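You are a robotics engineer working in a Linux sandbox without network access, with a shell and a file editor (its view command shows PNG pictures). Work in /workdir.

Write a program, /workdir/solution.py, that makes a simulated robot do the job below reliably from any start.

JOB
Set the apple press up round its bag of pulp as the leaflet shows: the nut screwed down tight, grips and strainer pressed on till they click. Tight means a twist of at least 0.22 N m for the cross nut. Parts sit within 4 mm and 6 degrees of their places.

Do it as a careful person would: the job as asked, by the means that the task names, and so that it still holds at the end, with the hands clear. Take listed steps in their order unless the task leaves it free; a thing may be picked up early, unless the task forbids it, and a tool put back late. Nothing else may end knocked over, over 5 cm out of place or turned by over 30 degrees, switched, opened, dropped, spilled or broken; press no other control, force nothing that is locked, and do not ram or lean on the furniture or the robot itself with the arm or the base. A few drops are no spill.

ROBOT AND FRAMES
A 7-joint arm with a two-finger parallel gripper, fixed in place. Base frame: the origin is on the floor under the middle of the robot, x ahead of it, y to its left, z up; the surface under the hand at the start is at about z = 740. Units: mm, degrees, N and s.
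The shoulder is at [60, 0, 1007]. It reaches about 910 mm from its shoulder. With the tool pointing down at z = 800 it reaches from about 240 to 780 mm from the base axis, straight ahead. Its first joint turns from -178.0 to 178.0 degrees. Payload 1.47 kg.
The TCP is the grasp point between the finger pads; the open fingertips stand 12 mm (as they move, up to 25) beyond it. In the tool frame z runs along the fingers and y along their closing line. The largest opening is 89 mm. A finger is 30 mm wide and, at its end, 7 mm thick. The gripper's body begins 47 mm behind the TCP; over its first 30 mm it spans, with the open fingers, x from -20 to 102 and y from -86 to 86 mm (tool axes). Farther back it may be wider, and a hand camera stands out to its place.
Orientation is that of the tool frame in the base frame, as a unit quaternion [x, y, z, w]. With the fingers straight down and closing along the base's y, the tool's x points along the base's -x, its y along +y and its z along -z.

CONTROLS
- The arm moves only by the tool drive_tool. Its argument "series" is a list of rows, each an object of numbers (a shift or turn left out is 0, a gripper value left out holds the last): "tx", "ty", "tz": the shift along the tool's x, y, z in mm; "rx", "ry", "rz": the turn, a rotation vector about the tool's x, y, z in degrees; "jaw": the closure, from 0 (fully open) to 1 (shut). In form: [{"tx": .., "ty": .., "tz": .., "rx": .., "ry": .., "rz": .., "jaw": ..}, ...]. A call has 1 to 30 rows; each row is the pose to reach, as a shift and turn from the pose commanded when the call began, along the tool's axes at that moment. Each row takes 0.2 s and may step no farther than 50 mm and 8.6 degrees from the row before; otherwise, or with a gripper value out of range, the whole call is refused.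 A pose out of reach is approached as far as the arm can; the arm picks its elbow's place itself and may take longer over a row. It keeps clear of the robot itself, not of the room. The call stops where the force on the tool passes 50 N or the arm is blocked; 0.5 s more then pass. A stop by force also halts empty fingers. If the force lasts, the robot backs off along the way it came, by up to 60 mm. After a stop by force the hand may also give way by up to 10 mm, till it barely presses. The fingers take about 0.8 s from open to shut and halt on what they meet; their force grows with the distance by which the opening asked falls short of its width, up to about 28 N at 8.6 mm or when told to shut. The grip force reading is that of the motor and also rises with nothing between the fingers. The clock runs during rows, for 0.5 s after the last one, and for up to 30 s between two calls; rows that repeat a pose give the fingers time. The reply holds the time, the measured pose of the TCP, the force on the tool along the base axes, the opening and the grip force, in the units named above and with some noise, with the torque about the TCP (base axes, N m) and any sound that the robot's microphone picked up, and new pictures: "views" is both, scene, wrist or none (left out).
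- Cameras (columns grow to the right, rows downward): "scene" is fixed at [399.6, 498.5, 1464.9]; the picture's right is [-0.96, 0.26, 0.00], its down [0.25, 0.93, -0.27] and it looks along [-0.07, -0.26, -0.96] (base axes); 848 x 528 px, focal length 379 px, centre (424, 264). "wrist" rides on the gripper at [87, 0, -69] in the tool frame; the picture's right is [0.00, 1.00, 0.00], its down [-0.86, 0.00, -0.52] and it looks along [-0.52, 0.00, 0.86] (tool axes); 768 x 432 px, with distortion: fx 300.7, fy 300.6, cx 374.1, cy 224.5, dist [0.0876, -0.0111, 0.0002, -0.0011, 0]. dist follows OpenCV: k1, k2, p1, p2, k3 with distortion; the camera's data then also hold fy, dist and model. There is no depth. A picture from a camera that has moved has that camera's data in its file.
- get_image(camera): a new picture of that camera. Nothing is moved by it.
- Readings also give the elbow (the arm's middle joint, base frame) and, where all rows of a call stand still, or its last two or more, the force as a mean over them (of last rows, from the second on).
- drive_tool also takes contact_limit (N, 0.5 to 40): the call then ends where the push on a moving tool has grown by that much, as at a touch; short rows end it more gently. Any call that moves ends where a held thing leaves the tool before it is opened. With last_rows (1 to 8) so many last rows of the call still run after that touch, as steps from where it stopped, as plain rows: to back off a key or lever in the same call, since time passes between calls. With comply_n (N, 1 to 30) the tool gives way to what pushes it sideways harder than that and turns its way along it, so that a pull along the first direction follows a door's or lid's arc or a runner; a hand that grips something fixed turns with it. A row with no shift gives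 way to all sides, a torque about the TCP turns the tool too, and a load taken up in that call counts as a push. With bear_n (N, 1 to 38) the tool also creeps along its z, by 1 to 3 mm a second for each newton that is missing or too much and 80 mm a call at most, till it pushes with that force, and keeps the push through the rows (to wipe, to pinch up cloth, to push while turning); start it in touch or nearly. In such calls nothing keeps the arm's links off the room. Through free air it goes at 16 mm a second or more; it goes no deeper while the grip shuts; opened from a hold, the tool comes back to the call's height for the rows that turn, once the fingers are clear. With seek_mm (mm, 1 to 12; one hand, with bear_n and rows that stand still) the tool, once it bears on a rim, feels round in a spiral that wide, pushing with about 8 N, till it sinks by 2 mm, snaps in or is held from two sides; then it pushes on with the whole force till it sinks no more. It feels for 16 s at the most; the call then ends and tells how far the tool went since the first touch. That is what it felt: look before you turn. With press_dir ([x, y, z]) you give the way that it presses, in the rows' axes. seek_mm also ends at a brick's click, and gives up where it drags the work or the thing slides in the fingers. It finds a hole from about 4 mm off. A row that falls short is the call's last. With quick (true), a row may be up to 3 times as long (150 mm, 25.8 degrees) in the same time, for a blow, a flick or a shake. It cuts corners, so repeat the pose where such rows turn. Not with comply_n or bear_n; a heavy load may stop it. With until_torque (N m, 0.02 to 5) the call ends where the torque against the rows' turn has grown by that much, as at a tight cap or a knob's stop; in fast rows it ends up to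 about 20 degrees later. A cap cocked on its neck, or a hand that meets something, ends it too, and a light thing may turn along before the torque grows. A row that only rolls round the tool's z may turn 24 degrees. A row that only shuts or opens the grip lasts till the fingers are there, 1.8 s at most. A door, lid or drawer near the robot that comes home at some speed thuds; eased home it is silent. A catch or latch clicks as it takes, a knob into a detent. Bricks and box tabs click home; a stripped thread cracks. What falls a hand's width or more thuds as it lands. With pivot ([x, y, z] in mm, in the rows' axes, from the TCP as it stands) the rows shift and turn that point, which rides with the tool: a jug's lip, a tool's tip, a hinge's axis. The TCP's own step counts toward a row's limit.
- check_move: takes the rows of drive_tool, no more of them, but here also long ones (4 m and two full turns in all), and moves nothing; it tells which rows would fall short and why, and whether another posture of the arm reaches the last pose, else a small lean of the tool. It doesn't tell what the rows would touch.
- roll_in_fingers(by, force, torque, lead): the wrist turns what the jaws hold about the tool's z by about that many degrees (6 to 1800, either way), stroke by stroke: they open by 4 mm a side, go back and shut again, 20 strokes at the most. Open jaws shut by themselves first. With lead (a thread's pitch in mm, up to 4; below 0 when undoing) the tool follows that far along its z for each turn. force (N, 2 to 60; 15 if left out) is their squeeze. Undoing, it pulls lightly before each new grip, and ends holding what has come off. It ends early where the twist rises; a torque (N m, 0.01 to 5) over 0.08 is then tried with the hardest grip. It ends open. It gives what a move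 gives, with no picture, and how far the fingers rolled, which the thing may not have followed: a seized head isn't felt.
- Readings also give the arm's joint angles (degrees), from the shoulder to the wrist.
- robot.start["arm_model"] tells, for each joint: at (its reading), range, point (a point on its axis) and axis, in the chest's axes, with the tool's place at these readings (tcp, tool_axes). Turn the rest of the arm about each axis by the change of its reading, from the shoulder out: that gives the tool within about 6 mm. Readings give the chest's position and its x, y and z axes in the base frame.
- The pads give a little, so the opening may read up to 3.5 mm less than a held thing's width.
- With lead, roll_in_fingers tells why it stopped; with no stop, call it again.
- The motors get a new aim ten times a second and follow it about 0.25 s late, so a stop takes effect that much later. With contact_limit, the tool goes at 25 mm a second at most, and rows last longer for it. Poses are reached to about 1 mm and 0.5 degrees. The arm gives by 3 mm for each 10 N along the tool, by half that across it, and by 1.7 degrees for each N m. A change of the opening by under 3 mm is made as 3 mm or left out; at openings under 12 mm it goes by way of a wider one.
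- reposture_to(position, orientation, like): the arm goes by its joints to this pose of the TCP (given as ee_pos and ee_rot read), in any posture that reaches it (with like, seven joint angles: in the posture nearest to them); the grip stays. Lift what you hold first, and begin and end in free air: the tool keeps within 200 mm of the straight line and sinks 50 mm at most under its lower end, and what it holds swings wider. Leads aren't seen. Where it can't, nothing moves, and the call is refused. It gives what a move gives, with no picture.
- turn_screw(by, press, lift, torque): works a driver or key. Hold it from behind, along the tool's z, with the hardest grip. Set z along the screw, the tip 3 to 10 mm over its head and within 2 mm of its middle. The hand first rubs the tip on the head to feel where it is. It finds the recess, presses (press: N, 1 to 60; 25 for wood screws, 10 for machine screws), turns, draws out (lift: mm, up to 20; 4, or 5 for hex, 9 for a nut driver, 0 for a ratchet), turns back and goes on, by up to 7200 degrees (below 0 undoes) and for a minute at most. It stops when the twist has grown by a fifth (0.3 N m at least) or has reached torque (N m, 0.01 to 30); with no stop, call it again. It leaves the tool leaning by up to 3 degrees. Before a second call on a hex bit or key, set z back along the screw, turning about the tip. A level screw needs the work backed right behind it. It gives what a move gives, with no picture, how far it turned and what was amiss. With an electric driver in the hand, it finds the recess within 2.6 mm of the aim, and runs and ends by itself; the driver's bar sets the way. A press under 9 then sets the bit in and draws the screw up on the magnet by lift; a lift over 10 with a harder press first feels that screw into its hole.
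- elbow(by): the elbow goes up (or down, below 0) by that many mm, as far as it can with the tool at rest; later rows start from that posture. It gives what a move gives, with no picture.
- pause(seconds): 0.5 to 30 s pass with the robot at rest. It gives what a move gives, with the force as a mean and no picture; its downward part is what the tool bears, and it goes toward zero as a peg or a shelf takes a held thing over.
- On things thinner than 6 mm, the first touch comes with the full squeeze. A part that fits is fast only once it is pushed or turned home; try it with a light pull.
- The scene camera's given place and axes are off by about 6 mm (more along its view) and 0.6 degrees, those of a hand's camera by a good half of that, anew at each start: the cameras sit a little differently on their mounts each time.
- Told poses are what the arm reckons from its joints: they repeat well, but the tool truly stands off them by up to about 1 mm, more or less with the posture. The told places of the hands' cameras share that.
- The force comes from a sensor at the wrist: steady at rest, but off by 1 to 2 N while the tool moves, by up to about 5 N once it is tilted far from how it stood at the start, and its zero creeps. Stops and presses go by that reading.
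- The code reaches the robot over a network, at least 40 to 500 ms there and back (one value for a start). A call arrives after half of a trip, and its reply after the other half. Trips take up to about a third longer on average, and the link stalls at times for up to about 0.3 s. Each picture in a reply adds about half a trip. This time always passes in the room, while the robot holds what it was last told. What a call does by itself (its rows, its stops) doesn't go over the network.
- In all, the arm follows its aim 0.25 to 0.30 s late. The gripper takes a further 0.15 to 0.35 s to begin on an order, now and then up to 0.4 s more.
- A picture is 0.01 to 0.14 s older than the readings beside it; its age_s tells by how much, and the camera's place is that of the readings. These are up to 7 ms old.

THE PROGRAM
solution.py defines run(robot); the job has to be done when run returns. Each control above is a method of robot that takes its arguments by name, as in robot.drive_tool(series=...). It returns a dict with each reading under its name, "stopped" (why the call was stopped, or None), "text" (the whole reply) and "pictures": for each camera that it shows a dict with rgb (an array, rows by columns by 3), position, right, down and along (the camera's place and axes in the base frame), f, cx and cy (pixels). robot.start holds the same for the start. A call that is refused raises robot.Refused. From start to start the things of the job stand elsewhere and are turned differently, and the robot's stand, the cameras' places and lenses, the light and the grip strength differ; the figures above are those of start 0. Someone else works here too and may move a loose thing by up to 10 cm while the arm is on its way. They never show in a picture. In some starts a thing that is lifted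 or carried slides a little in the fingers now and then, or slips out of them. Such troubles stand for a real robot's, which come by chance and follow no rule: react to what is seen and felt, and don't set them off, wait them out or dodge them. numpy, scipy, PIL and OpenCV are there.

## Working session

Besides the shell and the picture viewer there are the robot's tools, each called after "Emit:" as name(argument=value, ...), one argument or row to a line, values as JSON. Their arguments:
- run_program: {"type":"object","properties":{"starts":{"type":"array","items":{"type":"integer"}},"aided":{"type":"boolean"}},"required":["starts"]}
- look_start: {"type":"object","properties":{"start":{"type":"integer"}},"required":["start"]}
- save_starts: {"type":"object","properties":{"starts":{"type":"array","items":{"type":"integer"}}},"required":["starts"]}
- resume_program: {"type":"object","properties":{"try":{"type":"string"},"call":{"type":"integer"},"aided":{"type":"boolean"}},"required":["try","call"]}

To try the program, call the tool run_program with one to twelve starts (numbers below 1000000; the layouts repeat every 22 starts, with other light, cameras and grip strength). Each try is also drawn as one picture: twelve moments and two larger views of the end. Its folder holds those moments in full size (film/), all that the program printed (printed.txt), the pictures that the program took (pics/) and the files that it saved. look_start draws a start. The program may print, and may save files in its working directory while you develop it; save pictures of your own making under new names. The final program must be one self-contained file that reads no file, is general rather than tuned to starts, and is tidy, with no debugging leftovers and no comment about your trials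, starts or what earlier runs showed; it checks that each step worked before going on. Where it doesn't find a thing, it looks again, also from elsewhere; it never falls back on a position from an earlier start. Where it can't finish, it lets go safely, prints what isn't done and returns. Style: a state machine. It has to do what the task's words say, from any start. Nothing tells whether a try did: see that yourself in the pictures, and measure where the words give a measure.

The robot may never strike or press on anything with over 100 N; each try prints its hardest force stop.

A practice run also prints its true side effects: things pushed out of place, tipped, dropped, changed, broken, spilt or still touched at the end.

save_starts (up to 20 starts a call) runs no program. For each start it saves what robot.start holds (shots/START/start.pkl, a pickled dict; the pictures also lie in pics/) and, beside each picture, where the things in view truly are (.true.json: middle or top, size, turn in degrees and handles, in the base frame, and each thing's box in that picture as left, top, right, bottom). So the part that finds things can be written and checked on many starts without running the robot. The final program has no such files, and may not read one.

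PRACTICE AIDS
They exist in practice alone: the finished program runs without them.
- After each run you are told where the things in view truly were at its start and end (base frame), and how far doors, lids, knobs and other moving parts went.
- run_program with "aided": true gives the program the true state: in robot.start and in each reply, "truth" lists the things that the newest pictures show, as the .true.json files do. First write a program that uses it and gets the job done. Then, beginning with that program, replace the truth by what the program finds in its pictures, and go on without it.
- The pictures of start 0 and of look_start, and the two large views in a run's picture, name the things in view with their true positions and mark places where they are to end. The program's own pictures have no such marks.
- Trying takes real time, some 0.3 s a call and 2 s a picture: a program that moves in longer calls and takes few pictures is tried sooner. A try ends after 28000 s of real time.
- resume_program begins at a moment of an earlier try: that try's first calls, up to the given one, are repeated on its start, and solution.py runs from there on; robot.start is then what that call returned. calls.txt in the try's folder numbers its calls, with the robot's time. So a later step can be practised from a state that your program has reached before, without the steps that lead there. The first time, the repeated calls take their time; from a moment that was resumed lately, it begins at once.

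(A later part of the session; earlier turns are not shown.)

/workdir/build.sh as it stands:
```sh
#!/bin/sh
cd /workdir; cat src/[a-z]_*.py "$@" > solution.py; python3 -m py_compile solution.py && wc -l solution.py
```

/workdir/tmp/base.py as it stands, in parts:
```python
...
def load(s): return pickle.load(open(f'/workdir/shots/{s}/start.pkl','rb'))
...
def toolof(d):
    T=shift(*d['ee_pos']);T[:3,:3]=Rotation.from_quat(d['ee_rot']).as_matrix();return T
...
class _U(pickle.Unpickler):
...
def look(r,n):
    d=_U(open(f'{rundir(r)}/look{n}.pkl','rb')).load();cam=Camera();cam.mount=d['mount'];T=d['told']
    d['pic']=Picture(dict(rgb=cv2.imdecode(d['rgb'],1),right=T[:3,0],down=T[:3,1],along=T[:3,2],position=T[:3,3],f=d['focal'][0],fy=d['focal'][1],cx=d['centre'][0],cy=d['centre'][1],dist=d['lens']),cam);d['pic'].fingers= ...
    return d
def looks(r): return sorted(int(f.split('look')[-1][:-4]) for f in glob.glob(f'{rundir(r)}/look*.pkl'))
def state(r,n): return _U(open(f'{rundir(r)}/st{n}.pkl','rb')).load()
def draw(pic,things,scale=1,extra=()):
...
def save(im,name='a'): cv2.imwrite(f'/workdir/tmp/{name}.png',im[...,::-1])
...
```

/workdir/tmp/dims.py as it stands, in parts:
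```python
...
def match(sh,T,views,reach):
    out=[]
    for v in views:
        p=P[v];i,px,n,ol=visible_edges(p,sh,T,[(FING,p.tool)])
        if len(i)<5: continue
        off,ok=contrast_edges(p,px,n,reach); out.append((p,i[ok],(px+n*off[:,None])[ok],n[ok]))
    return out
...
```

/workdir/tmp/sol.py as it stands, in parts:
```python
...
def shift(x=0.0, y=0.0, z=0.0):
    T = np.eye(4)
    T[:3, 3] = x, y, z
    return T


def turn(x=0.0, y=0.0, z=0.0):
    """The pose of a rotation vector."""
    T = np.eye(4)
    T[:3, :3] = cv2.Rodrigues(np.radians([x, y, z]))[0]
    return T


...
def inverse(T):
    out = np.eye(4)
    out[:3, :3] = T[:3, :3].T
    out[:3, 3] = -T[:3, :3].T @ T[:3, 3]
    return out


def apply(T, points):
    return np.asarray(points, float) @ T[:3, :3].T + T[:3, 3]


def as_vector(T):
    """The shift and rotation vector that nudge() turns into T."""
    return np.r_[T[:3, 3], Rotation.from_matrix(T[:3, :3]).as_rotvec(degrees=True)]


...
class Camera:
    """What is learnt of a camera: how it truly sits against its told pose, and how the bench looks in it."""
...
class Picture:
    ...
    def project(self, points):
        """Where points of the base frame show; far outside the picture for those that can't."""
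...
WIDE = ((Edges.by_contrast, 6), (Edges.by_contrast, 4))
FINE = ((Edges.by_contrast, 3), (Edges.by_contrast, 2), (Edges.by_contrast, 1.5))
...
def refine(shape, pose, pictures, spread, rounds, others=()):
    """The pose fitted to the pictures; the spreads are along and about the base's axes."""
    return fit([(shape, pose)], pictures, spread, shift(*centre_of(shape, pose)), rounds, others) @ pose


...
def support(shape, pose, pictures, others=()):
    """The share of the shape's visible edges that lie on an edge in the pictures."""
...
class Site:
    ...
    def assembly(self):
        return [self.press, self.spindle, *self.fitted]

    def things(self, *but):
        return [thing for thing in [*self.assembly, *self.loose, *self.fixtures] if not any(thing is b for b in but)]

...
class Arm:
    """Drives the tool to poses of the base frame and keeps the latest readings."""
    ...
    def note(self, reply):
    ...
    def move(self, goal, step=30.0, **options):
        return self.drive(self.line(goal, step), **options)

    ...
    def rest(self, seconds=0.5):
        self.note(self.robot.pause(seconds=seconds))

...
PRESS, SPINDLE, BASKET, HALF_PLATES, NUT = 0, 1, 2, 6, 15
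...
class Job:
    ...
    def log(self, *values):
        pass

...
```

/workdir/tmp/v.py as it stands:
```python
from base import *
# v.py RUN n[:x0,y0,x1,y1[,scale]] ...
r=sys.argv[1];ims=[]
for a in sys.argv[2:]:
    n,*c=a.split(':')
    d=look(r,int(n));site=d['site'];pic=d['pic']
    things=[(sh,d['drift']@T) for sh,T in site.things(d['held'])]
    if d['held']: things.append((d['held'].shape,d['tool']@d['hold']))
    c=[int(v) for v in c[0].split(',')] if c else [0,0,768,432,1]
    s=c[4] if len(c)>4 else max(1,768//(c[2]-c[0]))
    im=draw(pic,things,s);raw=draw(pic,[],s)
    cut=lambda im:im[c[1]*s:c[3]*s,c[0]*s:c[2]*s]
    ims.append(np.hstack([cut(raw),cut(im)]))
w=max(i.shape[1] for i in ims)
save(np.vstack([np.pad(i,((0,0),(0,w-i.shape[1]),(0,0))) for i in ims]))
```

View /workdir/tmp/a.png

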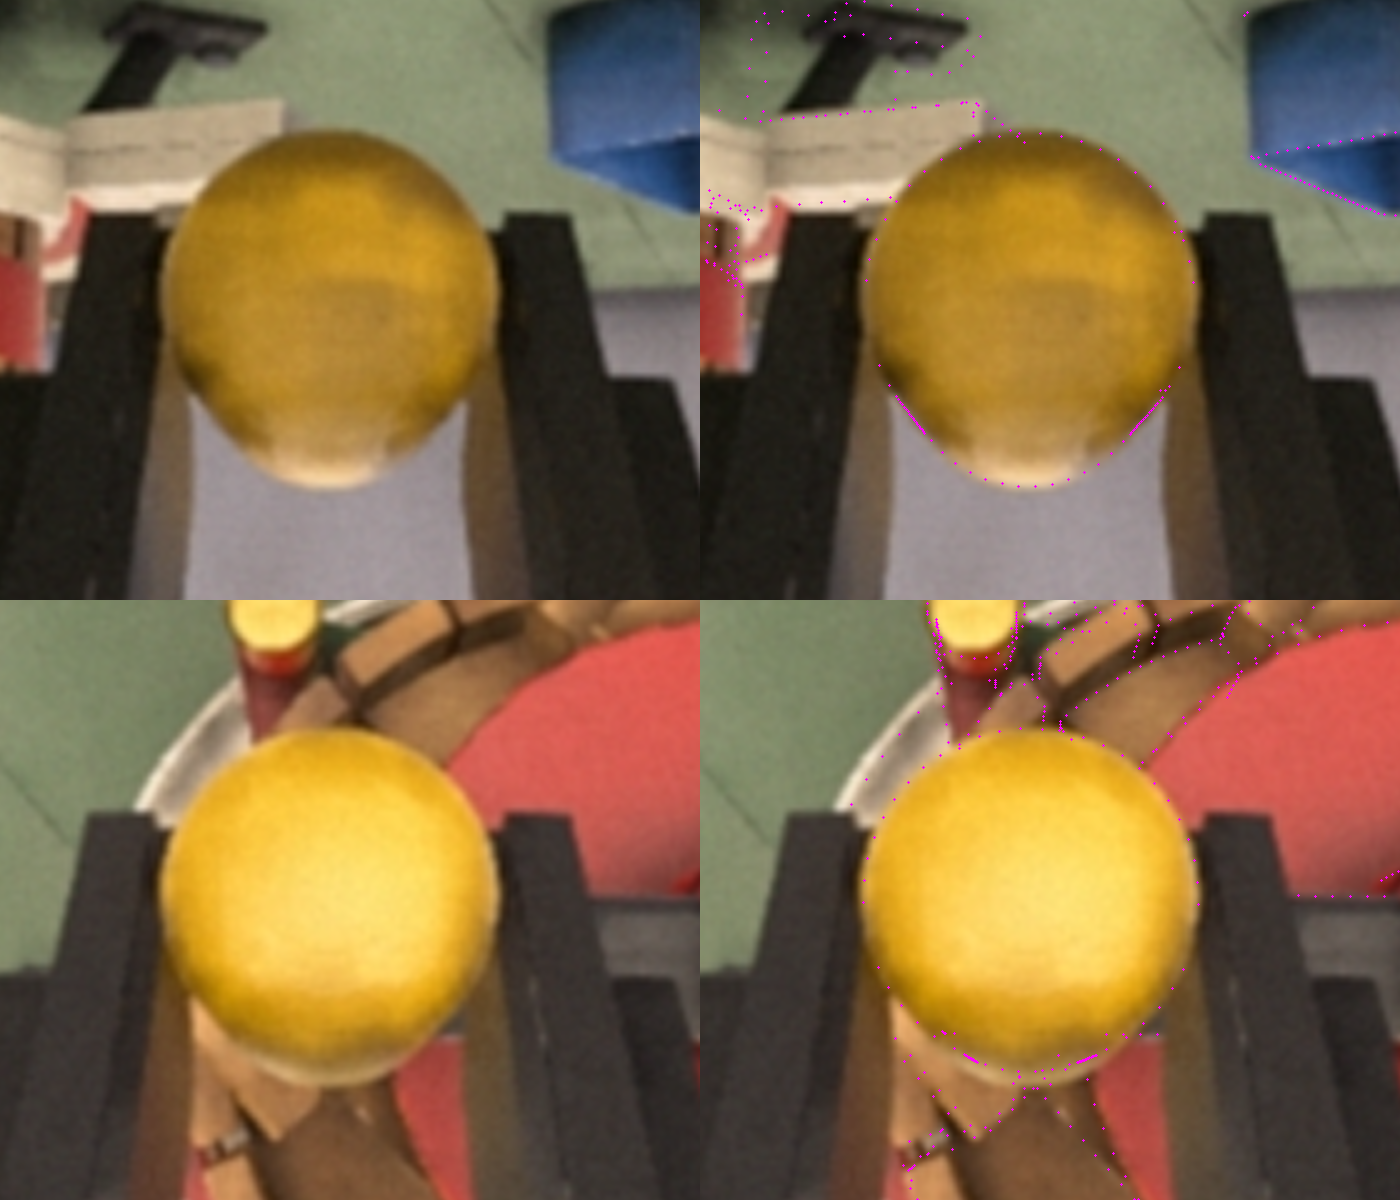

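```bash
cd /workdir/tmp; cat > t.py <<'EOF'
from base import *
for r,n in (('023_start54',633),('023_start54',639),('024',682),('024',725),('024',764)):
    d=look(r,n);pic=d['pic'];tool=d['tool'];site=d['site'];nut=site.assembly[NUT]
    held=(d['held'].shape,tool@inverse(d['move'].tool))
    others=[(a,d['drift']@b) for a,b in site.things(d['held'],nut)]+[held]
    pose=d['drift']@nut.pose
    for spread in ([1.5,1.5,0,0,0,.7],[1.5,1.5,1.5,0,0,.7],[2,2,2,1,1,1]):
        p=refine(nut.shape,pose,[pic],spread,WIDE+FINE+FINE,others)
        print(n,as_vector(p),'peg',apply(p,(58,0,39)),'sup',round(support(nut.shape,p,[pic],others),2))
EOF
python3 t.py
```

```text
633 [ 378.34  448.31  999.57    0.16   -0.17 -177.63] peg [ 320.32  445.99 1038.47] sup 0.7
633 [ 378.39  448.33  999.47    0.16   -0.17 -177.64] peg [ 320.37  446.02 1038.37] sup 0.71
633 [ 378.29  448.5   999.53   -0.01    0.62 -177.6 ] peg [ 320.35  445.8  1038.53] sup 0.73
639 [ 377.98  447.99 1000.09    0.03   -0.28 -177.38] peg [ 320.02  445.46 1039.07] sup 0.67
639 [ 377.66  447.89 1000.47    0.03   -0.28 -177.33] peg [ 319.71  445.31 1039.45] sup 0.67
639 [ 377.59  447.87 1000.66   -0.29    0.31 -177.16] peg [ 319.79  444.86 1039.84] sup 0.7
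682 [ 377.81  448.29 1000.09    0.03   -0.28 -177.37] peg [ 319.85  445.75 1039.07] sup 0.69
682 [ 378.16  448.35  999.64    0.03   -0.28 -177.37] peg [ 320.2   445.81 1038.62] sup 0.7
682 [ 378.15  448.46  999.65   -0.06    0.3  -177.33] peg [ 320.24  445.63 1038.68] sup 0.72
725 [ 377.87  448.19 1000.09    0.03   -0.28 -177.27] peg [ 319.92  445.55 1039.07] sup 0.72
725 [ 378.    448.19  999.88    0.03   -0.28 -177.25] peg [ 320.04  445.52 1038.86] sup 0.72
725 [ 377.99  448.28  999.85   -0.09    0.21 -177.2 ] peg [ 320.1   445.35 1038.91] sup 0.73
764 [ 377.82  448.2  1000.09    0.03   -0.28 -177.16] peg [ 319.88  445.45 1039.07] sup 0.71
764 [ 377.73  448.17 1000.23    0.03   -0.28 -177.15] peg [ 319.78  445.41 1039.21] sup 0.71
764 [ 377.6   448.25 1000.34    0.1     0.35 -177.07] peg [ 319.64  445.13 1039.27] sup 0.72
```

```bash
cd /workdir/tmp; cat > t.py <<'EOF'
from base import *
s=state('023_start54',636)['d'];site=s['site']
goal=s['drift']@s['move'].route[-1]@inverse(s['hold'])
print(goal)
print('bottom by hold',apply(goal,s['hold'][:3,3]),'by true',apply(goal,(-11.8,.08,37.1)))
nut=s['drift']@site.assembly[NUT].pose
print('peg',apply(nut,(58,0,19.2)),apply(nut,(58,0,39.8)))
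for r,n in (('023_start54',633),('023_start54',639),('024',682),('024',725),('024',764)):
    d=look(r,n);print(n,d['tool'][:3,3],apply(d['tool'],(-11.8,.08,37.1)), d['pic'].pose[:3,3])
EOF
python3 t.py;  python3 v.py 024 682:300,215,660,335,2 764:300,215,660,335,2; grep -n "" ../runs/024_start54/calls.txt | sed -n 630,650p | cut -c1-300
```

```text
[[  -0.03    1.     -0.03  320.79]
 [   0.68    0.04    0.74  425.23]
 [   0.74    0.     -0.68 1053.65]
 [   0.      0.      0.      1.  ]]
bottom by hold [ 320.03  446.   1020.57] by true [ 320.17  444.55 1019.86]
peg [ 320.03  445.99 1019.27] [ 320.02  446.06 1039.87]
633 [ 319.53  424.79 1086.4 ] [ 319.36  443.94 1052.51] [ 317.67  433.47 1197.21]
639 [ 319.38  425.03 1082.26] [ 318.9   444.34 1048.46] [ 318.06  433.16 1193.11]
682 [ 319.47  427.1  1079.52] [ 318.68  446.57 1045.81] [ 317.26  434.66 1189.72]
725 [ 320.73  426.8  1078.77] [ 320.06  446.06 1044.94] [ 318.16  435.06 1188.92]
764 [ 320.56  425.49 1076.65] [ 319.86  444.8  1042.86] [ 318.16  433.56 1186.82]
630:630 1233.0 s drive_tool
631:631 1236.7 s reposture_to
632:632 1238.3 s drive_tool
633:633 1238.5 s get_image
634:634 1240.5 s drive_tool
635:635 1241.7 s drive_tool
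636:636 1242.9 s drive_tool
637:637 1243.2 s get_image
638:638 1244.7 s drive_tool
639:639 1245.8 s drive_tool
640:640 1247.0 s drive_tool
641:641 1248.3 s pause
642:642 1250.9 s drive_tool
643:643 1252.3 s drive_tool
644:644 1253.7 s drive_tool
645:645 1255.0 s drive_tool
646:646 1256.2 s drive_tool
647:647 1257.4 s drive_tool
648:648 1258.6 s drive_tool
649:649 1259.9 s pause
650:650 1262.4 s drive_tool
```

View /workdir/tmp/a.png

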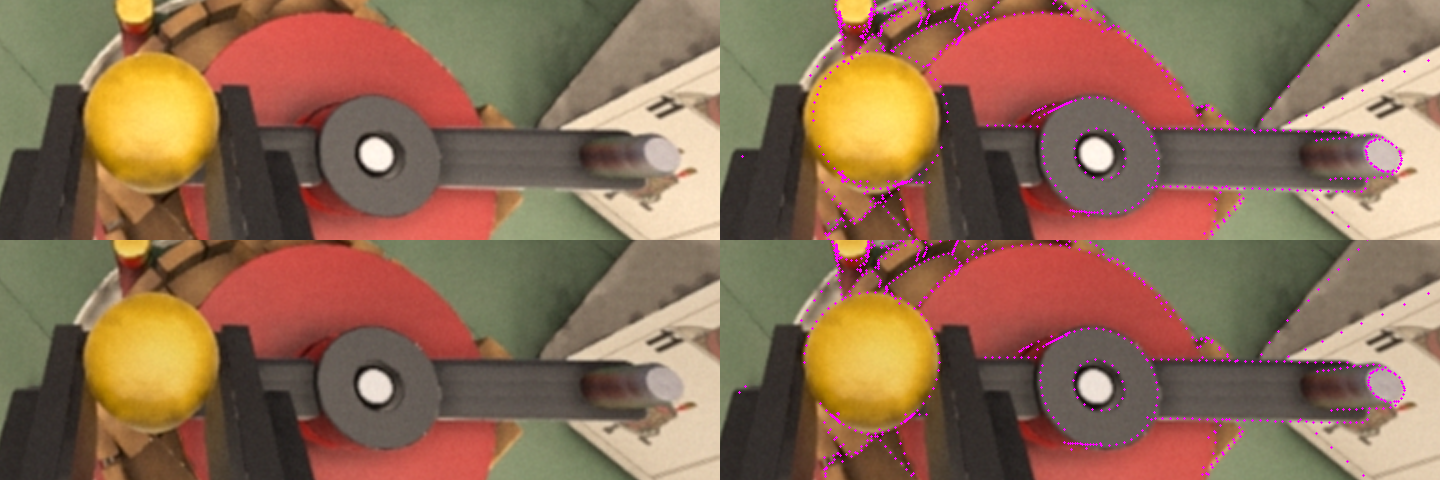

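```bash
cd /workdir/tmp; cat > t.py <<'EOF'
from base import *
np.set_printoptions(precision=3)
for r,n in (('023_start54',633),('024',682),('023_start44',100),('018_start3',None)):
    n=n if n in looks(r) else looks(r)[3]
    d=look(r,n);print(r,n,as_vector(inverse(d['tool'])@d['told']))
for s in (0,1,2,3,4,5):
    d=load(s);p=Picture(d['pictures']['wrist'],Camera());print(s,as_vector(inverse(toolof(d))@p.told), d['pictures']['wrist']['position'],d['ee_pos'],d['ee_rot'])
EOF
python3 t.py; cat ../runs/024_start54/pics/$(ls ../runs/024_start54/pics | grep json | head -1); ls ../runs/024_start54/pics
```

```text
023_start54 633 [ 87.4     0.5   -69.3   -24.412 -24.437  87.518]
024 682 [ 86.914  -1.004 -68.796 -24.494 -24.423  87.538]
023_start44 52 [ 86.3    -0.8   -69.3   -24.425 -24.442  87.505]
018_start3 49 [ 86.873  -1.06  -68.749 -24.467 -24.452  87.556]
0 [ 86.1     0.2   -69.5   -24.393 -24.454  87.612] [ 258.9  339.9 1248. ] [345.0, 339.7, 1178.5] [0.0, 1.0, 0.0, 0.0]
1 [ 87.596  -0.973 -69.404 -24.341 -24.428  87.56 ] [ 303.7    9.6 1189.3] [391.3, 10.5, 1119.9] [0.002, 1.0, 0.002, 0.0]
2 [ 86.7     0.9   -69.4   -24.347 -24.478  87.591] [ 343.8 -275.4 1204.1] [430.5, -276.3, 1134.7] [0.0, 1.0, 0.0, 0.0]
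3 [ 86.873  -1.06  -68.749 -24.467 -24.452  87.556] [ 295.5   62.7 1264.1] [382.1, 63.0, 1195.0] [0.002, 1.0, -0.003, -0.002]
4 [ 87.302  -0.548 -69.403 -24.33  -24.451  87.665] [ 291.7   93.  1208.7] [379.0, 94.0, 1139.3] [-0.001, 1.0, 0.002, 0.0]
5 [ 86.1    -0.861 -69.402 -24.346 -24.385  87.584] [ 285.8  -70.5 1208.1] [371.9, -69.5, 1138.7] [0.0, 1.0, 0.001, 0.0]
{"position": [319.3, 433.3, 1192.6], "right": [0.9992, 0.0399, 0.0013], "down": [0.0388, -0.961, -0.2739], "along": [-0.0096, 0.2737, -0.9617], "f": 300.7, "cx": 374.1, "cy": 224.5, "fy": 300.6, "dist": [0.0876, -0.0111, 0.0002, -0.0011, 0], "model": "radial", "age_s": 0.118}696_wrist.json
696_wrist.png
743_wrist.json
743_wrist.png
787_wrist.json
787_wrist.png
827_wrist.json
827_wrist.png
```

```bash
cd /workdir; cat > dev/x.py <<'EOF'
def run(robot):
    np.set_printoptions(suppress=True,precision=2,linewidth=200)
    arm=Arm(robot);print('start',as_vector(arm.camera_at))
    def rel(pic): return as_vector(inverse(arm.pose)@Picture(pic,arm.camera).told)
    for k,(m) in enumerate([np.eye(4),shift(20,0,0),shift(0,20,10),turn(z=30),turn(y=20),turn(z=-40)@shift(0,0,20),np.eye(4),turn(y=20)]):
        arm.move(arm.aim@m)
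        p0=arm.pose
        print(k,'after move',as_vector(inverse(arm.aim)@arm.pose),'get_image',rel(robot.get_image(camera='wrist')['pictures']['wrist']))
        r=robot.drive_tool(series=[{}],views='wrist');arm.note(r)
        print('   same reply',as_vector(inverse(p0)@arm.pose),rel(r['pictures']['wrist']))
        arm.rest(1.0);print('   rested',as_vector(inverse(p0)@arm.pose),rel(robot.get_image(camera='wrist')['pictures']['wrist']))
EOF
./build.sh dev/x.py
```

```text
2029 solution.py
```

Emit:
run_program(
  starts=[54],
)

```text
start 54: the program ran to its end; ended at 44 s after 40 calls; force stops 0; side effects: none; picture: runs/025_start54/film.png
truly, at the start (base frame, mm): half plate middle [514.0, 229.0, 758.0], turned -37.0 degrees; half plate middle [594.0, 361.0, 758.0], turned -35.0 degrees; press block middle [196.0, 311.0, 752.0], turned -95.0 degrees; press block middle [280.0, 253.0, 752.0], turned 42.0 degrees; press block middle [425.0, 125.0, 752.0], turned 52.0 degrees; press block middle [476.0, 86.0, 752.0], turned 28.0 degrees; press block middle [622.0, -8.0, 752.0], turned -84.0 degrees; press block middle [522.0, 36.0, 752.0], turned -144.0 degrees; thrust plate middle [738.0, 133.0, 753.0], turned -98.0 degrees; blue juice dish middle [113.0, 388.0, 762.0], turned 64.0 degrees; green basket half middle [317.0, 699.0, 792.0], turned -125.0 degrees; red basket half middle [162.0, 575.0, 792.0], turned -41.0 degrees; basket pin middle [46.0, 730.0, 795.0], turned -45.0 degrees; basket pin middle [85.0, 769.0, 795.0], turned -45.0 degrees; cross nut middle [-114.0, 642.0, 755.0], turned 152.0 degrees; outlet strainer middle [8.0, 692.0, 791.0], turned -45.0 degrees
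truly, at the end (base frame, mm): half plate middle [514.0, 229.0, 758.0], turned -37.0 degrees; half plate middle [594.0, 361.0, 758.0], turned -35.0 degrees; press block middle [196.0, 311.0, 752.0], turned -95.0 degrees; press block middle [280.0, 253.0, 752.0], turned 42.0 degrees; press block middle [425.0, 125.0, 752.0], turned 52.0 degrees; press block middle [476.0, 86.0, 752.0], turned 28.0 degrees; press block middle [622.0, -8.0, 752.0], turned -84.0 degrees; press block middle [522.0, 36.0, 752.0], turned -144.0 degrees; thrust plate middle [738.0, 133.0, 753.0], turned -98.0 degrees; blue juice dish middle [113.0, 388.0, 762.0], turned 64.0 degrees; green basket half middle [317.0, 699.0, 792.0], turned -125.0 degrees; red basket half middle [162.0, 575.0, 792.0], turned -41.0 degrees; basket pin middle [46.0, 730.0, 795.0], turned -45.0 degrees; basket pin middle [85.0, 769.0, 795.0], turned -45.0 degrees; cross nut middle [-114.0, 642.0, 755.0], turned 152.0 degrees; outlet strainer middle [8.0, 692.0, 791.0], turned -45.0 degrees
start [ 87.4    0.5  -69.3  -24.41 -24.44  87.52]
0 after move [0.  0.  0.1 0.  0.  0. ] get_image [ 87.4    0.5  -69.3  -24.41 -24.44  87.52]
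   same reply [0. 0. 0. 0. 0. 0.] [ 87.4    0.5  -69.3  -24.41 -24.44  87.52]
   rested [0. 0. 0. 0. 0. 0.] [ 87.4    0.5  -69.3  -24.41 -24.44  87.52]
1 after move [ 0.2   0.1   0.6   0.   -0.11  0.  ] get_image [ 87.26   0.7  -69.97 -24.32 -24.35  87.54]
   same reply [-0.    0.1  -0.2   0.    0.11  0.  ] [ 87.2    0.6  -69.6  -24.39 -24.43  87.52]
   rested [-0.    0.1  -0.3   0.    0.11  0.  ] [ 87.2    0.6  -69.5  -24.39 -24.43  87.52]
2 after move [ 0.3 -0.1  0.4  0.   0.   0. ] get_image [ 87.2    0.2  -69.6  -24.4  -24.44  87.49]
   same reply [-0.1 -0.3 -0.1  0.   0.   0. ] [ 87.3    0.4  -69.5  -24.4  -24.44  87.5 ]
   rested [-0.2 -0.2 -0.1  0.   0.   0. ] [ 87.4    0.3  -69.5  -24.4  -24.44  87.5 ]
3 after move [-0.25 -0.43  0.2   0.    0.    0.16] get_image [ 87.42  -0.02 -69.2  -24.46 -24.45  87.4 ]
   same reply [ 0.    0.    0.    0.    0.   -0.14] [ 87.46   0.05 -69.2  -24.44 -24.47  87.48]
   rested [-0.09  0.05  0.    0.    0.   -0.14] [ 87.54   0.   -69.2  -24.44 -24.47  87.48]
4 after move [ 0.16  0.04 -0.05  0.17 -0.14  0.16] get_image [ 87.36   0.24 -69.35 -24.39 -24.38  87.62]
   same reply [-0.16 -0.04  0.05 -0.02 -0.    0.11] [ 87.68   0.04 -69.34 -24.39 -24.39  87.5 ]
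   rested [-0.16 -0.04  0.05 -0.02 -0.    0.11] [ 87.68   0.04 -69.34 -24.39 -24.39  87.5 ]
5 after move [-0.11 -0.04 -0.03 -0.04 -0.03 -0.03] get_image [ 87.24   0.96 -68.84 -24.24 -24.46  87.64]
   same reply [-0.09 -0.01 -0.03  0.08 -0.01  0.24] [ 87.32   0.51 -68.83 -24.33 -24.33  87.48]
   rested [-0.09 -0.01 -0.03  0.07  0.1   0.25] [ 87.45   0.5  -68.66 -24.41 -24.43  87.45]
6 after move [-0.21 -0.05 -0.06  0.03  0.07  0.22] get_image [ 87.45   0.5  -68.66 -24.41 -24.43  87.45]
   same reply [0. 0. 0. 0. 0. 0.] [ 87.45   0.5  -68.66 -24.41 -24.43  87.45]
   rested [0. 0. 0. 0. 0. 0.] [ 87.45   0.5  -68.66 -24.42 -24.42  87.45]
7 after move [-0.14 -0.37  0.06  0.04 -0.06 -0.01] get_image [ 87.32   0.87 -68.53 -24.39 -24.43  87.53]
   same reply [ 0.19  0.06 -0.1   0.    0.    0.  ] [ 87.1    0.9  -68.43 -24.41 -24.45  87.53]
   rested [ 0.19  0.06 -0.1   0.    0.    0.  ] [ 87.1    0.9  -68.43 -24.41 -24.45  87.53]
```

```bash
cd /workdir; cat runs/025*/printed.txt
```

```text
start [ 87.4    0.5  -69.3  -24.41 -24.44  87.52]
0 after move [0.  0.  0.1 0.  0.  0. ] get_image [ 87.4    0.5  -69.3  -24.41 -24.44  87.52]
   same reply [0. 0. 0. 0. 0. 0.] [ 87.4    0.5  -69.3  -24.41 -24.44  87.52]
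   rested [0. 0. 0. 0. 0. 0.] [ 87.4    0.5  -69.3  -24.41 -24.44  87.52]
1 after move [ 0.2   0.1   0.6   0.   -0.11  0.  ] get_image [ 87.26   0.7  -69.97 -24.32 -24.35  87.54]
   same reply [-0.    0.1  -0.2   0.    0.11  0.  ] [ 87.2    0.6  -69.6  -24.39 -24.43  87.52]
   rested [-0.    0.1  -0.3   0.    0.11  0.  ] [ 87.2    0.6  -69.5  -24.39 -24.43  87.52]
2 after move [ 0.3 -0.1  0.4  0.   0.   0. ] get_image [ 87.2    0.2  -69.6  -24.4  -24.44  87.49]
   same reply [-0.1 -0.3 -0.1  0.   0.   0. ] [ 87.3    0.4  -69.5  -24.4  -24.44  87.5 ]
   rested [-0.2 -0.2 -0.1  0.   0.   0. ] [ 87.4    0.3  -69.5  -24.4  -24.44  87.5 ]
3 after move [-0.25 -0.43  0.2   0.    0.    0.16] get_image [ 87.42  -0.02 -69.2  -24.46 -24.45  87.4 ]
   same reply [ 0.    0.    0.    0.    0.   -0.14] [ 87.46   0.05 -69.2  -24.44 -24.47  87.48]
   rested [-0.09  0.05  0.    0.    0.   -0.14] [ 87.54   0.   -69.2  -24.44 -24.47  87.48]
4 after move [ 0.16  0.04 -0.05  0.17 -0.14  0.16] get_image [ 87.36   0.24 -69.35 -24.39 -24.38  87.62]
   same reply [-0.16 -0.04  0.05 -0.02 -0.    0.11] [ 87.68   0.04 -69.34 -24.39 -24.39  87.5 ]
   rested [-0.16 -0.04  0.05 -0.02 -0.    0.11] [ 87.68   0.04 -69.34 -24.39 -24.39  87.5 ]
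5 after move [-0.11 -0.04 -0.03 -0.04 -0.03 -0.03] get_image [ 87.24   0.96 -68.84 -24.24 -24.46  87.64]
   same reply [-0.09 -0.01 -0.03  0.08 -0.01  0.24] [ 87.32   0.51 -68.83 -24.33 -24.33  87.48]
   rested [-0.09 -0.01 -0.03  0.07  0.1   0.25] [ 87.45   0.5  -68.66 -24.41 -24.43  87.45]
6 after move [-0.21 -0.05 -0.06  0.03  0.07  0.22] get_image [ 87.45   0.5  -68.66 -24.41 -24.43  87.45]
   same reply [0. 0. 0. 0. 0. 0.] [ 87.45   0.5  -68.66 -24.41 -24.43  87.45]
   rested [0. 0. 0. 0. 0. 0.] [ 87.45   0.5  -68.66 -24.42 -24.42  87.45]
7 after move [-0.14 -0.37  0.06  0.04 -0.06 -0.01] get_image [ 87.32   0.87 -68.53 -24.39 -24.43  87.53]
   same reply [ 0.19  0.06 -0.1   0.    0.    0.  ] [ 87.1    0.9  -68.43 -24.41 -24.45  87.53]
   rested [ 0.19  0.06 -0.1   0.    0.    0.  ] [ 87.1    0.9  -68.43 -24.41 -24.45  87.53]
```

```bash
cd /workdir; cat > tmp/t.py <<'EOF'
import glob,re
for f in sorted(glob.glob('/workdir/runs/0[12]*/log.txt')):
    kind=None;st=None;lk=None
    for l in open(f):
        m=re.match(r'   plan (.*?) (fit it|shift it|tip it|fit|shift|tip)',l)
        if m: kind=m.group(1)
        if re.match(r'[a-z_]+ #',l): st=l.split()[0]
        if 'look ' in l: lk=l.split()[-1]
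        m=re.match(r'   hold (\S+) (\d+) \[(.*)\]',l)
        if m:
            v=[float(x) for x in m.group(3).split()]
            if max(abs(v[0]),abs(v[2]))>2.2 or abs(v[4])>2.2 or abs(v[3])>1.2 or int(m.group(2))>1: print(f.split('/')[3],lk,st,kind,m.group(1),m.group(2),v)
        if 'left the' in l and 'TROUBLE' in l: print(f.split('/')[3],lk,st,kind,'DROP')
EOF
python3 tmp/t.py
```

```text
012_start4 380 lift nut 0.53 8 [-0.1, 0.6, -0.5, 0.5, 3.6, 0.1]
012_start4 384 line_up nut 0.60 8 [5.1, 0.1, -3.4, 0.1, -2.5, -0.1]
012_start4 442 lift nut 0.61 8 [0.6, 0.6, 1.5, 0.6, 0.4, -0.1]
015_start4 366 lift nut 0.64 8 [0.02, 0.55, -0.46, -0.04, 0.01, -0.12]
017_start4 572 lift dish 0.61 8 [-1.3, -0.5, 0.8, -0.0, 1.0, 0.3]
017_start4 576 line_up dish 0.47 8 [1.1, 0.1, -0.4, 0.2, -17.3, -0.3]
017_start4 604 lift dish 0.68 8 [1.5, -0.5, 2.5, 0.0, -2.7, 0.1]
018_start0 192 lift block 0.72 1 [-2.5, 0.3, -0.5, 0.1, -0.4, -0.1]
018_start0 424 lift block 0.73 1 [-2.3, 0.4, -0.9, -0.0, 1.4, 0.2]
018_start0 476 lift nut 0.81 1 [-1.0, 0.6, -2.5, 0.4, 1.1, 0.2]
018_start10 70 lift red half 0.62 8 [0.2, -0.5, 1.2, 0.1, 0.1, 0.1]
018_start10 121 lift pin 0.53 8 [-1.1, -0.1, -1.1, -0.0, -19.6, -0.0]
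018_start11 146 lift pin 0.49 8 [-0.9, -0.6, -0.8, 0.6, -0.5, 1.2]
018_start11 259 line_up pin 0.54 8 [0.1, -0.04, -0.2, 0.01, 0.4, -0.11]
018_start11 277 lift pin 0.45 8 [-1.4, -0.2, -1.0, 0.1, 20.5, 0.1]
018_start11 281 line_up pin 0.64 8 [1.1, -0.4, 0.6, 0.1, -19.2, 0.3]
018_start11 283 line_up pin 0.53 8 [-0.13, -0.04, 0.17, 0.02, -0.6, 0.21]
018_start11 306 line_up pin 0.52 8 [-0.2, -0.0, -0.2, 0.0, 2.0, 0.2]
018_start11 325 lift pin 0.39 8 [0.19, -0.18, 0.42, 0.05, 0.39, 0.33]
018_start11 329 line_up pin 0.41 8 [-0.23, -0.09, 0.23, 0.03, -0.69, 0.24]
018_start11 390 lift pin 0.51 8 [-1.2, -0.3, -0.8, 0.3, 20.8, 0.4]
018_start3 41 lift green half 0.41 8 [-3.9, -0.9, 0.5, 1.2, 0.3, 0.1]
018_start3 45 line_up green half 0.47 8 [-0.05, -0.34, 0.41, 0.27, -0.16, 0.12]
018_start3 49 line_up green half 0.50 8 [0.23, -0.18, 0.5, 0.38, -0.3, 0.02]
018_start3 93 lift pin 0.48 8 [3.6, -0.0, -1.5, -0.6, -2.8, -0.1]
018_start3 103 lower pin 0.70 1 [-0.6, -0.3, 0.5, -0.8, 3.0, -0.2]
018_start3 310 line_up block 0.55 8 [-0.0, -0.1, 4.1, 0.1, 0.3, -0.2]
018_start3 696 line_up strainer 0.61 1 [0.6, -0.1, 2.4, 0.1, -1.0, 0.0]
018_start5 184 line_up half plate 0.69 8 [0.9, -0.0, 3.8, -0.1, 2.8, 0.0]
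018_start5 747 lift block 0.46 8 [1.1, -0.6, -2.7, -0.1, 0.8, -0.4]
018_start5 751 line_up block 0.48 8 [1.3, -0.4, 1.2, 0.0, 2.3, 0.3]
018_start5 757 lower block 0.53 8 [0.33, 0.06, 0.75, -0.07, 0.97, -0.03]
018_start5 807 lift block 0.43 8 [3.2, -0.6, -2.7, -0.3, 1.3, -0.4]
018_start5 838 lift block 0.50 8 [0.8, -0.9, 4.8, 0.7, -0.5, -0.4]
018_start5 842 line_up block 0.49 8 [0.7, -0.1, -2.1, -0.0, 3.8, 0.3]
018_start5 846 line_up block 0.56 8 [0.4, 0.3, 0.8, -0.3, -6.9, 0.5]
018_start5 876 lift block 0.42 8 [2.6, -0.6, -1.2, -0.1, 0.5, -0.3]
018_start5 880 line_up block 0.38 8 [0.31, -0.35, 0.52, 0.06, 0.39, 0.14]
018_start5 886 lower block 0.43 8 [0.4, -0.0, 0.5, 0.1, 1.4, -0.0]
018_start5 935 lift block 0.29 8 [-1.4, -0.0, -0.7, -0.2, -0.9, 0.2]
018_start5 939 line_up block 0.36 8 [-1.8, 0.1, -0.3, 0.5, 8.5, -0.6]
018_start5 943 line_up block 0.39 8 [-0.17, -0.15, -0.05, 0.25, -0.03, -0.21]
018_start5 949 lower block 0.39 8 [-0.01, 0.13, 0.01, -0.02, 0.45, 0.06]
018_start5 999 lift block 0.43 8 [0.4, -0.5, -1.0, 0.1, -3.6, 0.1]
018_start5 1030 lift block 0.33 8 [1.7, 0.0, 0.4, -0.2, -5.7, 0.1]
018_start5 1034 line_up block 0.35 8 [-0.6, 0.1, 4.5, -0.2, -1.2, 0.0]
018_start5 1038 line_up block 0.32 8 [-0.7, 0.5, 5.1, -0.5, -1.4, 0.0]
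018_start5 1040 line_up block 0.35 8 [-0.04, 0.18, 0.38, 0.0, -0.16, -0.06]
018_start5 1046 lower block 0.33 8 [0.03, 0.1, 0.58, 0.07, -0.21, -0.05]
018_start5 1104 lift block 0.37 8 [-0.5, 0.1, 0.6, 0.0, 1.7, -0.1]
018_start5 1108 line_up block 0.39 8 [-0.5, -0.1, -1.0, 0.2, 2.0, -0.3]
018_start5 1115 lower block 0.37 8 [0.14, -0.04, -0.27, -0.0, 0.78, -0.07]
018_start7 41 lift green half 0.62 1 [-2.4, 0.7, 0.9, 0.3, 0.2, -0.2]
018_start7 69 lift red half 0.54 8 [-0.5, 1.0, 0.1, -0.1, 0.0, -0.2]
018_start7 373 lift block 0.62 1 [-2.5, 0.8, -0.5, -0.2, -0.4, 0.1]
018_start7 475 lift block 0.61 1 [-2.4, 0.7, -0.2, -0.1, -0.5, -0.0]
018_start7 668 lift block 0.67 1 [-2.5, 0.4, -0.9, -0.5, -0.4, 0.3]
018_start7 715 lift block 0.72 1 [-2.9, 0.8, -0.4, -0.1, 0.1, 0.1]
018_start7 828 lift block 0.80 8 [-2.5, 0.7, 0.5, 0.1, -0.1, 0.3]
018_start7 873 lower thrust plate 0.79 1 [0.4, 0.0, 0.0, -0.1, -5.2, -0.0]
018_start9 148 lower pin 0.63 8 [1.3, -0.2, 0.7, 1.7, -8.1, 0.1]
018_start9 194 lift half plate 0.72 1 [-2.4, -0.9, 0.2, -0.0, -1.2, 0.1]
018_start9 218 lift half plate 0.69 8 [1.3, -0.9, 9.0, 0.1, -0.2, 0.2]
018_start9 346 line_up half plate 0.61 8 [1.4, -0.1, 4.5, 0.1, 3.2, 0.3]
023_start49 75 line_up red half 0.65 8 [0.0, -0.0, 7.0, -0.2, -0.0, 0.0]
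023_start49 103 lift pin 0.67 8 [2.2, 0.3, -0.3, -2.1, -6.5, -0.1]
023_start49 107 line_up pin 0.71 1 [0.5, -0.2, -0.7, -0.5, 2.6, -0.0]
023_start49 132 lift pin 0.46 8 [-1.7, 0.6, 3.4, -1.7, -1.5, -0.1]
023_start49 136 line_up pin 0.53 8 [0.6, 0.1, 1.0, -0.2, 7.6, -0.0]
023_start49 140 line_up pin 0.51 8 [0.3, 0.0, -0.6, -1.1, 0.5, 0.1]
023_start49 146 lower pin 0.53 8 [0.16, 0.08, -0.32, -0.88, 0.77, 0.02]
023_start51 102 line_up pin 0.61 8 [-0.7, 0.2, -0.3, -1.7, -10.5, -0.1]
023_start51 108 lower pin 0.69 1 [1.1, 0.2, -0.2, -1.0, 3.1, -0.1]
023_start51 154 lift pin 0.63 8 [-1.3, -0.1, -1.6, -0.3, -10.1, 0.0]
023_start54 149 lift pin 0.62 8 [-0.8, 0.0, -0.5, -0.0, -19.9, 0.0]
023_start54 231 line_up half plate 0.81 1 [-1.4, -0.0, 4.2, 0.0, -2.1, -0.1]
023_start54 303 line_up block 0.80 1 [-0.7, -0.1, -0.6, 0.1, 2.9, -0.1]
023_start54 372 line_up block 0.52 8 [0.32, 0.12, -0.28, -0.23, 0.1, 0.02]
023_start54 629 lift grip 0.77 1 [0.9, -0.1, -0.2, 0.2, 3.0, 0.1]
023_start54 639 lower grip 0.90 1 [-0.0, 0.0, -0.6, -0.1, -2.3, -0.1]
```

```bash
cd /workdir/tmp; cat > pins.py <<'EOF'
from base import *
L=[]
for rd in sorted(glob.glob('/workdir/runs/01[789]*')+glob.glob('/workdir/runs/023*')):
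    r=os.path.basename(rd)
    for n in looks(r):
        if n>420: break
        try: d=_U(open(f'{rd}/look{n}.pkl','rb')).load()
        except Exception as e: print(r,n,e);break
        if d['held'] is not None and d['held'].kind=='pin': L.append((r,n))
pickle.dump(L,open('pinlooks.pkl','wb'));print(len(L),L)
EOF
sed -i 's/^from base import \*/from base import *\nfrom base import _U/' pins.py; python3 pins.py
```

```text
85 [('018_start0', 96), ('018_start0', 100), ('018_start0', 118), ('018_start0', 122), ('018_start10', 98), ('018_start10', 102), ('018_start10', 121), ('018_start10', 125), ('018_start10', 131), ('018_start11', 99), ('018_start11', 125), ('018_start11', 129), ('018_start11', 146), ('018_start11', 150), ('018_start11', 167), ('018_start11', 171), ('018_start11', 188), ('018_start11', 192), ('018_start11', 211), ('018_start11', 215), ('018_start11', 233), ('018_start11', 237), ('018_start11', 255), ('018_start11', 259), ('018_start11', 277), ('018_start11', 281), ('018_start11', 283), ('018_start11', 302), ('018_start11', 306), ('018_start11', 325), ('018_start11', 329), ('018_start11', 347), ('018_start11', 351), ('018_start11', 368), ('018_start11', 372), ('018_start11', 390), ('018_start3', 93), ('018_start3', 97), ('018_start3', 103), ('018_start3', 105), ('018_start3', 124), ('018_start3', 128), ('018_start5', 95), ('018_start5', 99), ('018_start5', 133), ('018_start5', 137), ('018_start7', 96), ('018_start7', 100), ('018_start7', 118), ('018_start7', 122), ('018_start9', 138), ('018_start9', 142), ('018_start9', 148), ('018_start9', 152), ('018_start9', 170), ('018_start9', 174), ('023_start44', 97), ('023_start44', 101), ('023_start44', 121), ('023_start44', 125), ('023_start44', 131), ('023_start44', 155), ('023_start44', 159), ('023_start49',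 103), ('023_start49', 107), ('023_start49', 113), ('023_start49', 132), ('023_start49', 136), ('023_start49', 140), ('023_start49', 146), ('023_start51', 98), ('023_start51', 102), ('023_start51', 104), ('023_start51', 108), ('023_start51', 110), ('023_start51', 154), ('023_start51', 158), ('023_start51', 178), ('023_start51', 182), ('023_start51', 188), ('023_start54', 108), ('023_start54', 112), ('023_start54', 149), ('023_start54', 153), ('023_start54', 159)]
```

```bash
cd /workdir/tmp; cat > t.py <<'EOF'
from base import *
L=[('018_start10', 121),('018_start10',125),('018_start11', 146),('018_start11', 277),('018_start11',281),('018_start3', 93), ('018_start3', 97),('018_start9', 142),('018_start9', 148),('023_start44',97),('023_start44',101),('023_start49', 103), ('023_start49', 107),('023_start49', 132), ('023_start49', 136),('023_start51', 98), ('023_start51', 102),('023_start51', 154),('023_start54', 108), ('023_start54', 112), ('023_start54', 149), ('023_start54', 153),('018_start0',96),('018_start0',100)]
ims=[]
for r,n in L:
    d=look(r,n);pic=d['pic'];pose=d['tool']@inverse(d['move'].tool)
    c=pic.project(apply(pose,(0,0,55))).round().astype(int)
    im=draw(pic,[],2)
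    for p in pic.project(apply(pose,[(0,0,0),(0,0,102)])): cv2.circle(im,tuple((p*2).astype(int)),2,(255,0,255),-1)
    im=np.pad(im,((300,300),(300,300),(0,0)))[c[1]*2+300-190:c[1]*2+300+190,c[0]*2+300-95:c[0]*2+300+95].copy()
    cv2.putText(im,f'{r[9:]}:{n}',(2,14),0,.5,(0,255,255),1);ims.append(im)
save(np.vstack([np.hstack(ims[k:k+8]) for k in range(0,24,8)]))
EOF
python3 t.py
```

```text
(no output)
```

View /workdir/tmp/a.png

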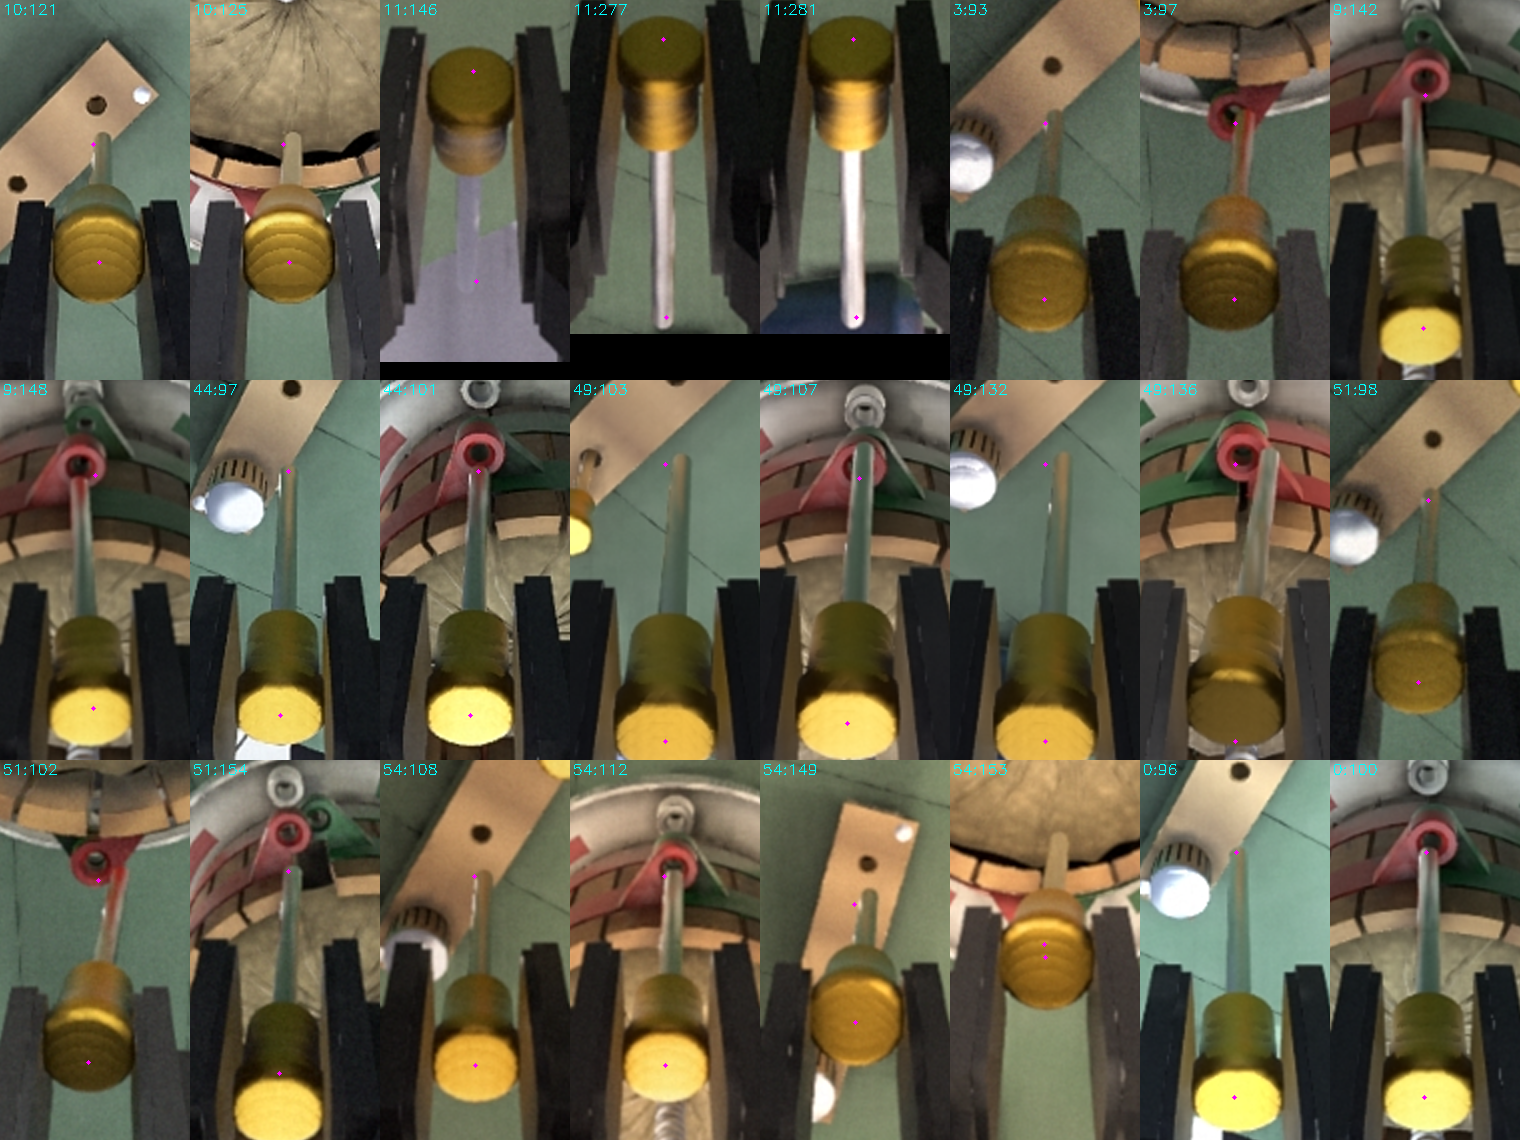

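```bash
cd /workdir; for r in runs/018* runs/023* runs/024*; do echo $r $(grep -E '^[a-z_]+ #' $r/log.txt | tail -1) first $(stat -c %y $r/$(ls -tr $r | head -1) | cut -c12-19) last $(stat -c %y $r/log.txt | cut -c12-19) $(ls $r/pics | wc -l); done; grep -E '^[a-z_]+ #' runs/023_start44/log.txt | awk '{st=$1; t=substr($3,2); w=substr($4,2); if(p!=""){T[p]+=t-pt; W[p]+=w-pw; N[p]++}; p=st; pt=t; pw=w} END{for(k in T) print k,N[k],T[k],W[k]}' | sort -k3 -n -r
```

```text
runs/018_start0 give_up #727 t1379 w1460 first 00:00:00 last 22:17:47 282
runs/018_start10 give_up #493 t919 w1069 first 00:00:00 last 22:11:00 184
runs/018_start11 give_up #474 t828 w878 first 00:00:00 last 22:07:48 184
runs/018_start2 give_up #183 t429 w554 first 00:00:00 last 22:02:40 118
runs/018_start3 finish #724 t1310 w1549 first 00:00:00 last 22:19:00 232
runs/018_start5 give_up #1159 t2066 w2427 first 00:00:00 last 22:33:40 316
runs/018_start7 give_up #1038 t1902 w2313 first 00:00:00 last 22:31:58 340
runs/018_start9 give_up #679 t1145 w1330 first 00:00:00 last 22:15:37 202
runs/023_start44 finish #786 t1511 w1839 first 00:00:00 last 00:01:59 254
runs/023_start49 set_aside #187 t502 w713 first 00:00:00 last 23:43:13 66
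runs/023_start51 set_aside #324 t789 w957 first 00:00:00 last 23:47:17 104
runs/023_start54 give_up #1011 t1940 w2405 first 00:00:00 last 00:11:25 344
runs/024_start54 first 00:00:00 last 00:39:21 8
lower 22 320 513
approach 25 240 193
grasp 25 214 148
carry 22 170 201
line_up 22 111 156
spin 1 108 119
release 23 85 71
lift 22 81 129
press_home 3 68 78
survey 1 48 90
search 2 40 36
recover 2 11 9
tip 2 8 9
start_thread 1 7 10
plan 26 0 32
inspect 25 0 45
```

```bash
cd /workdir; cat runs/024_start54/log.txt | grep -o "stopped in row.*" | sed 's/row [0-9]*/row N/' | sort | uniq -c; cat runs/0[12]*/log.txt | grep -o "STOP.*" | sed 's/row [0-9]*/row N/; s/[0-9.]\+/N/g' | sort | uniq -c | sort -n -r | cut -c1-400
```

```text
      5 stopped in row N: the force on the tool changed by as much as was asked; the commanded pose now lies on the row's line, as far along as the tool got
     24 STOP drive_tool: stopped in row N: it sank and bears again, or is held from two sides; the commanded pose is now the measured one
      7 STOP drive_tool: stopped in row N: the held thing left the tool; the commanded pose is now the measured one
      3 STOP reposture_to: the held thing left the tool; the commanded pose is now the measured one
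      1 STOP drive_tool: stopped in row N: the torque grew by the amount asked; the commanded pose is now the measured one
      1 STOP drive_tool: stopped in row N: the force on the tool passed its limit at N N (the readings are from after the stop); the commanded pose is now the measured one
```

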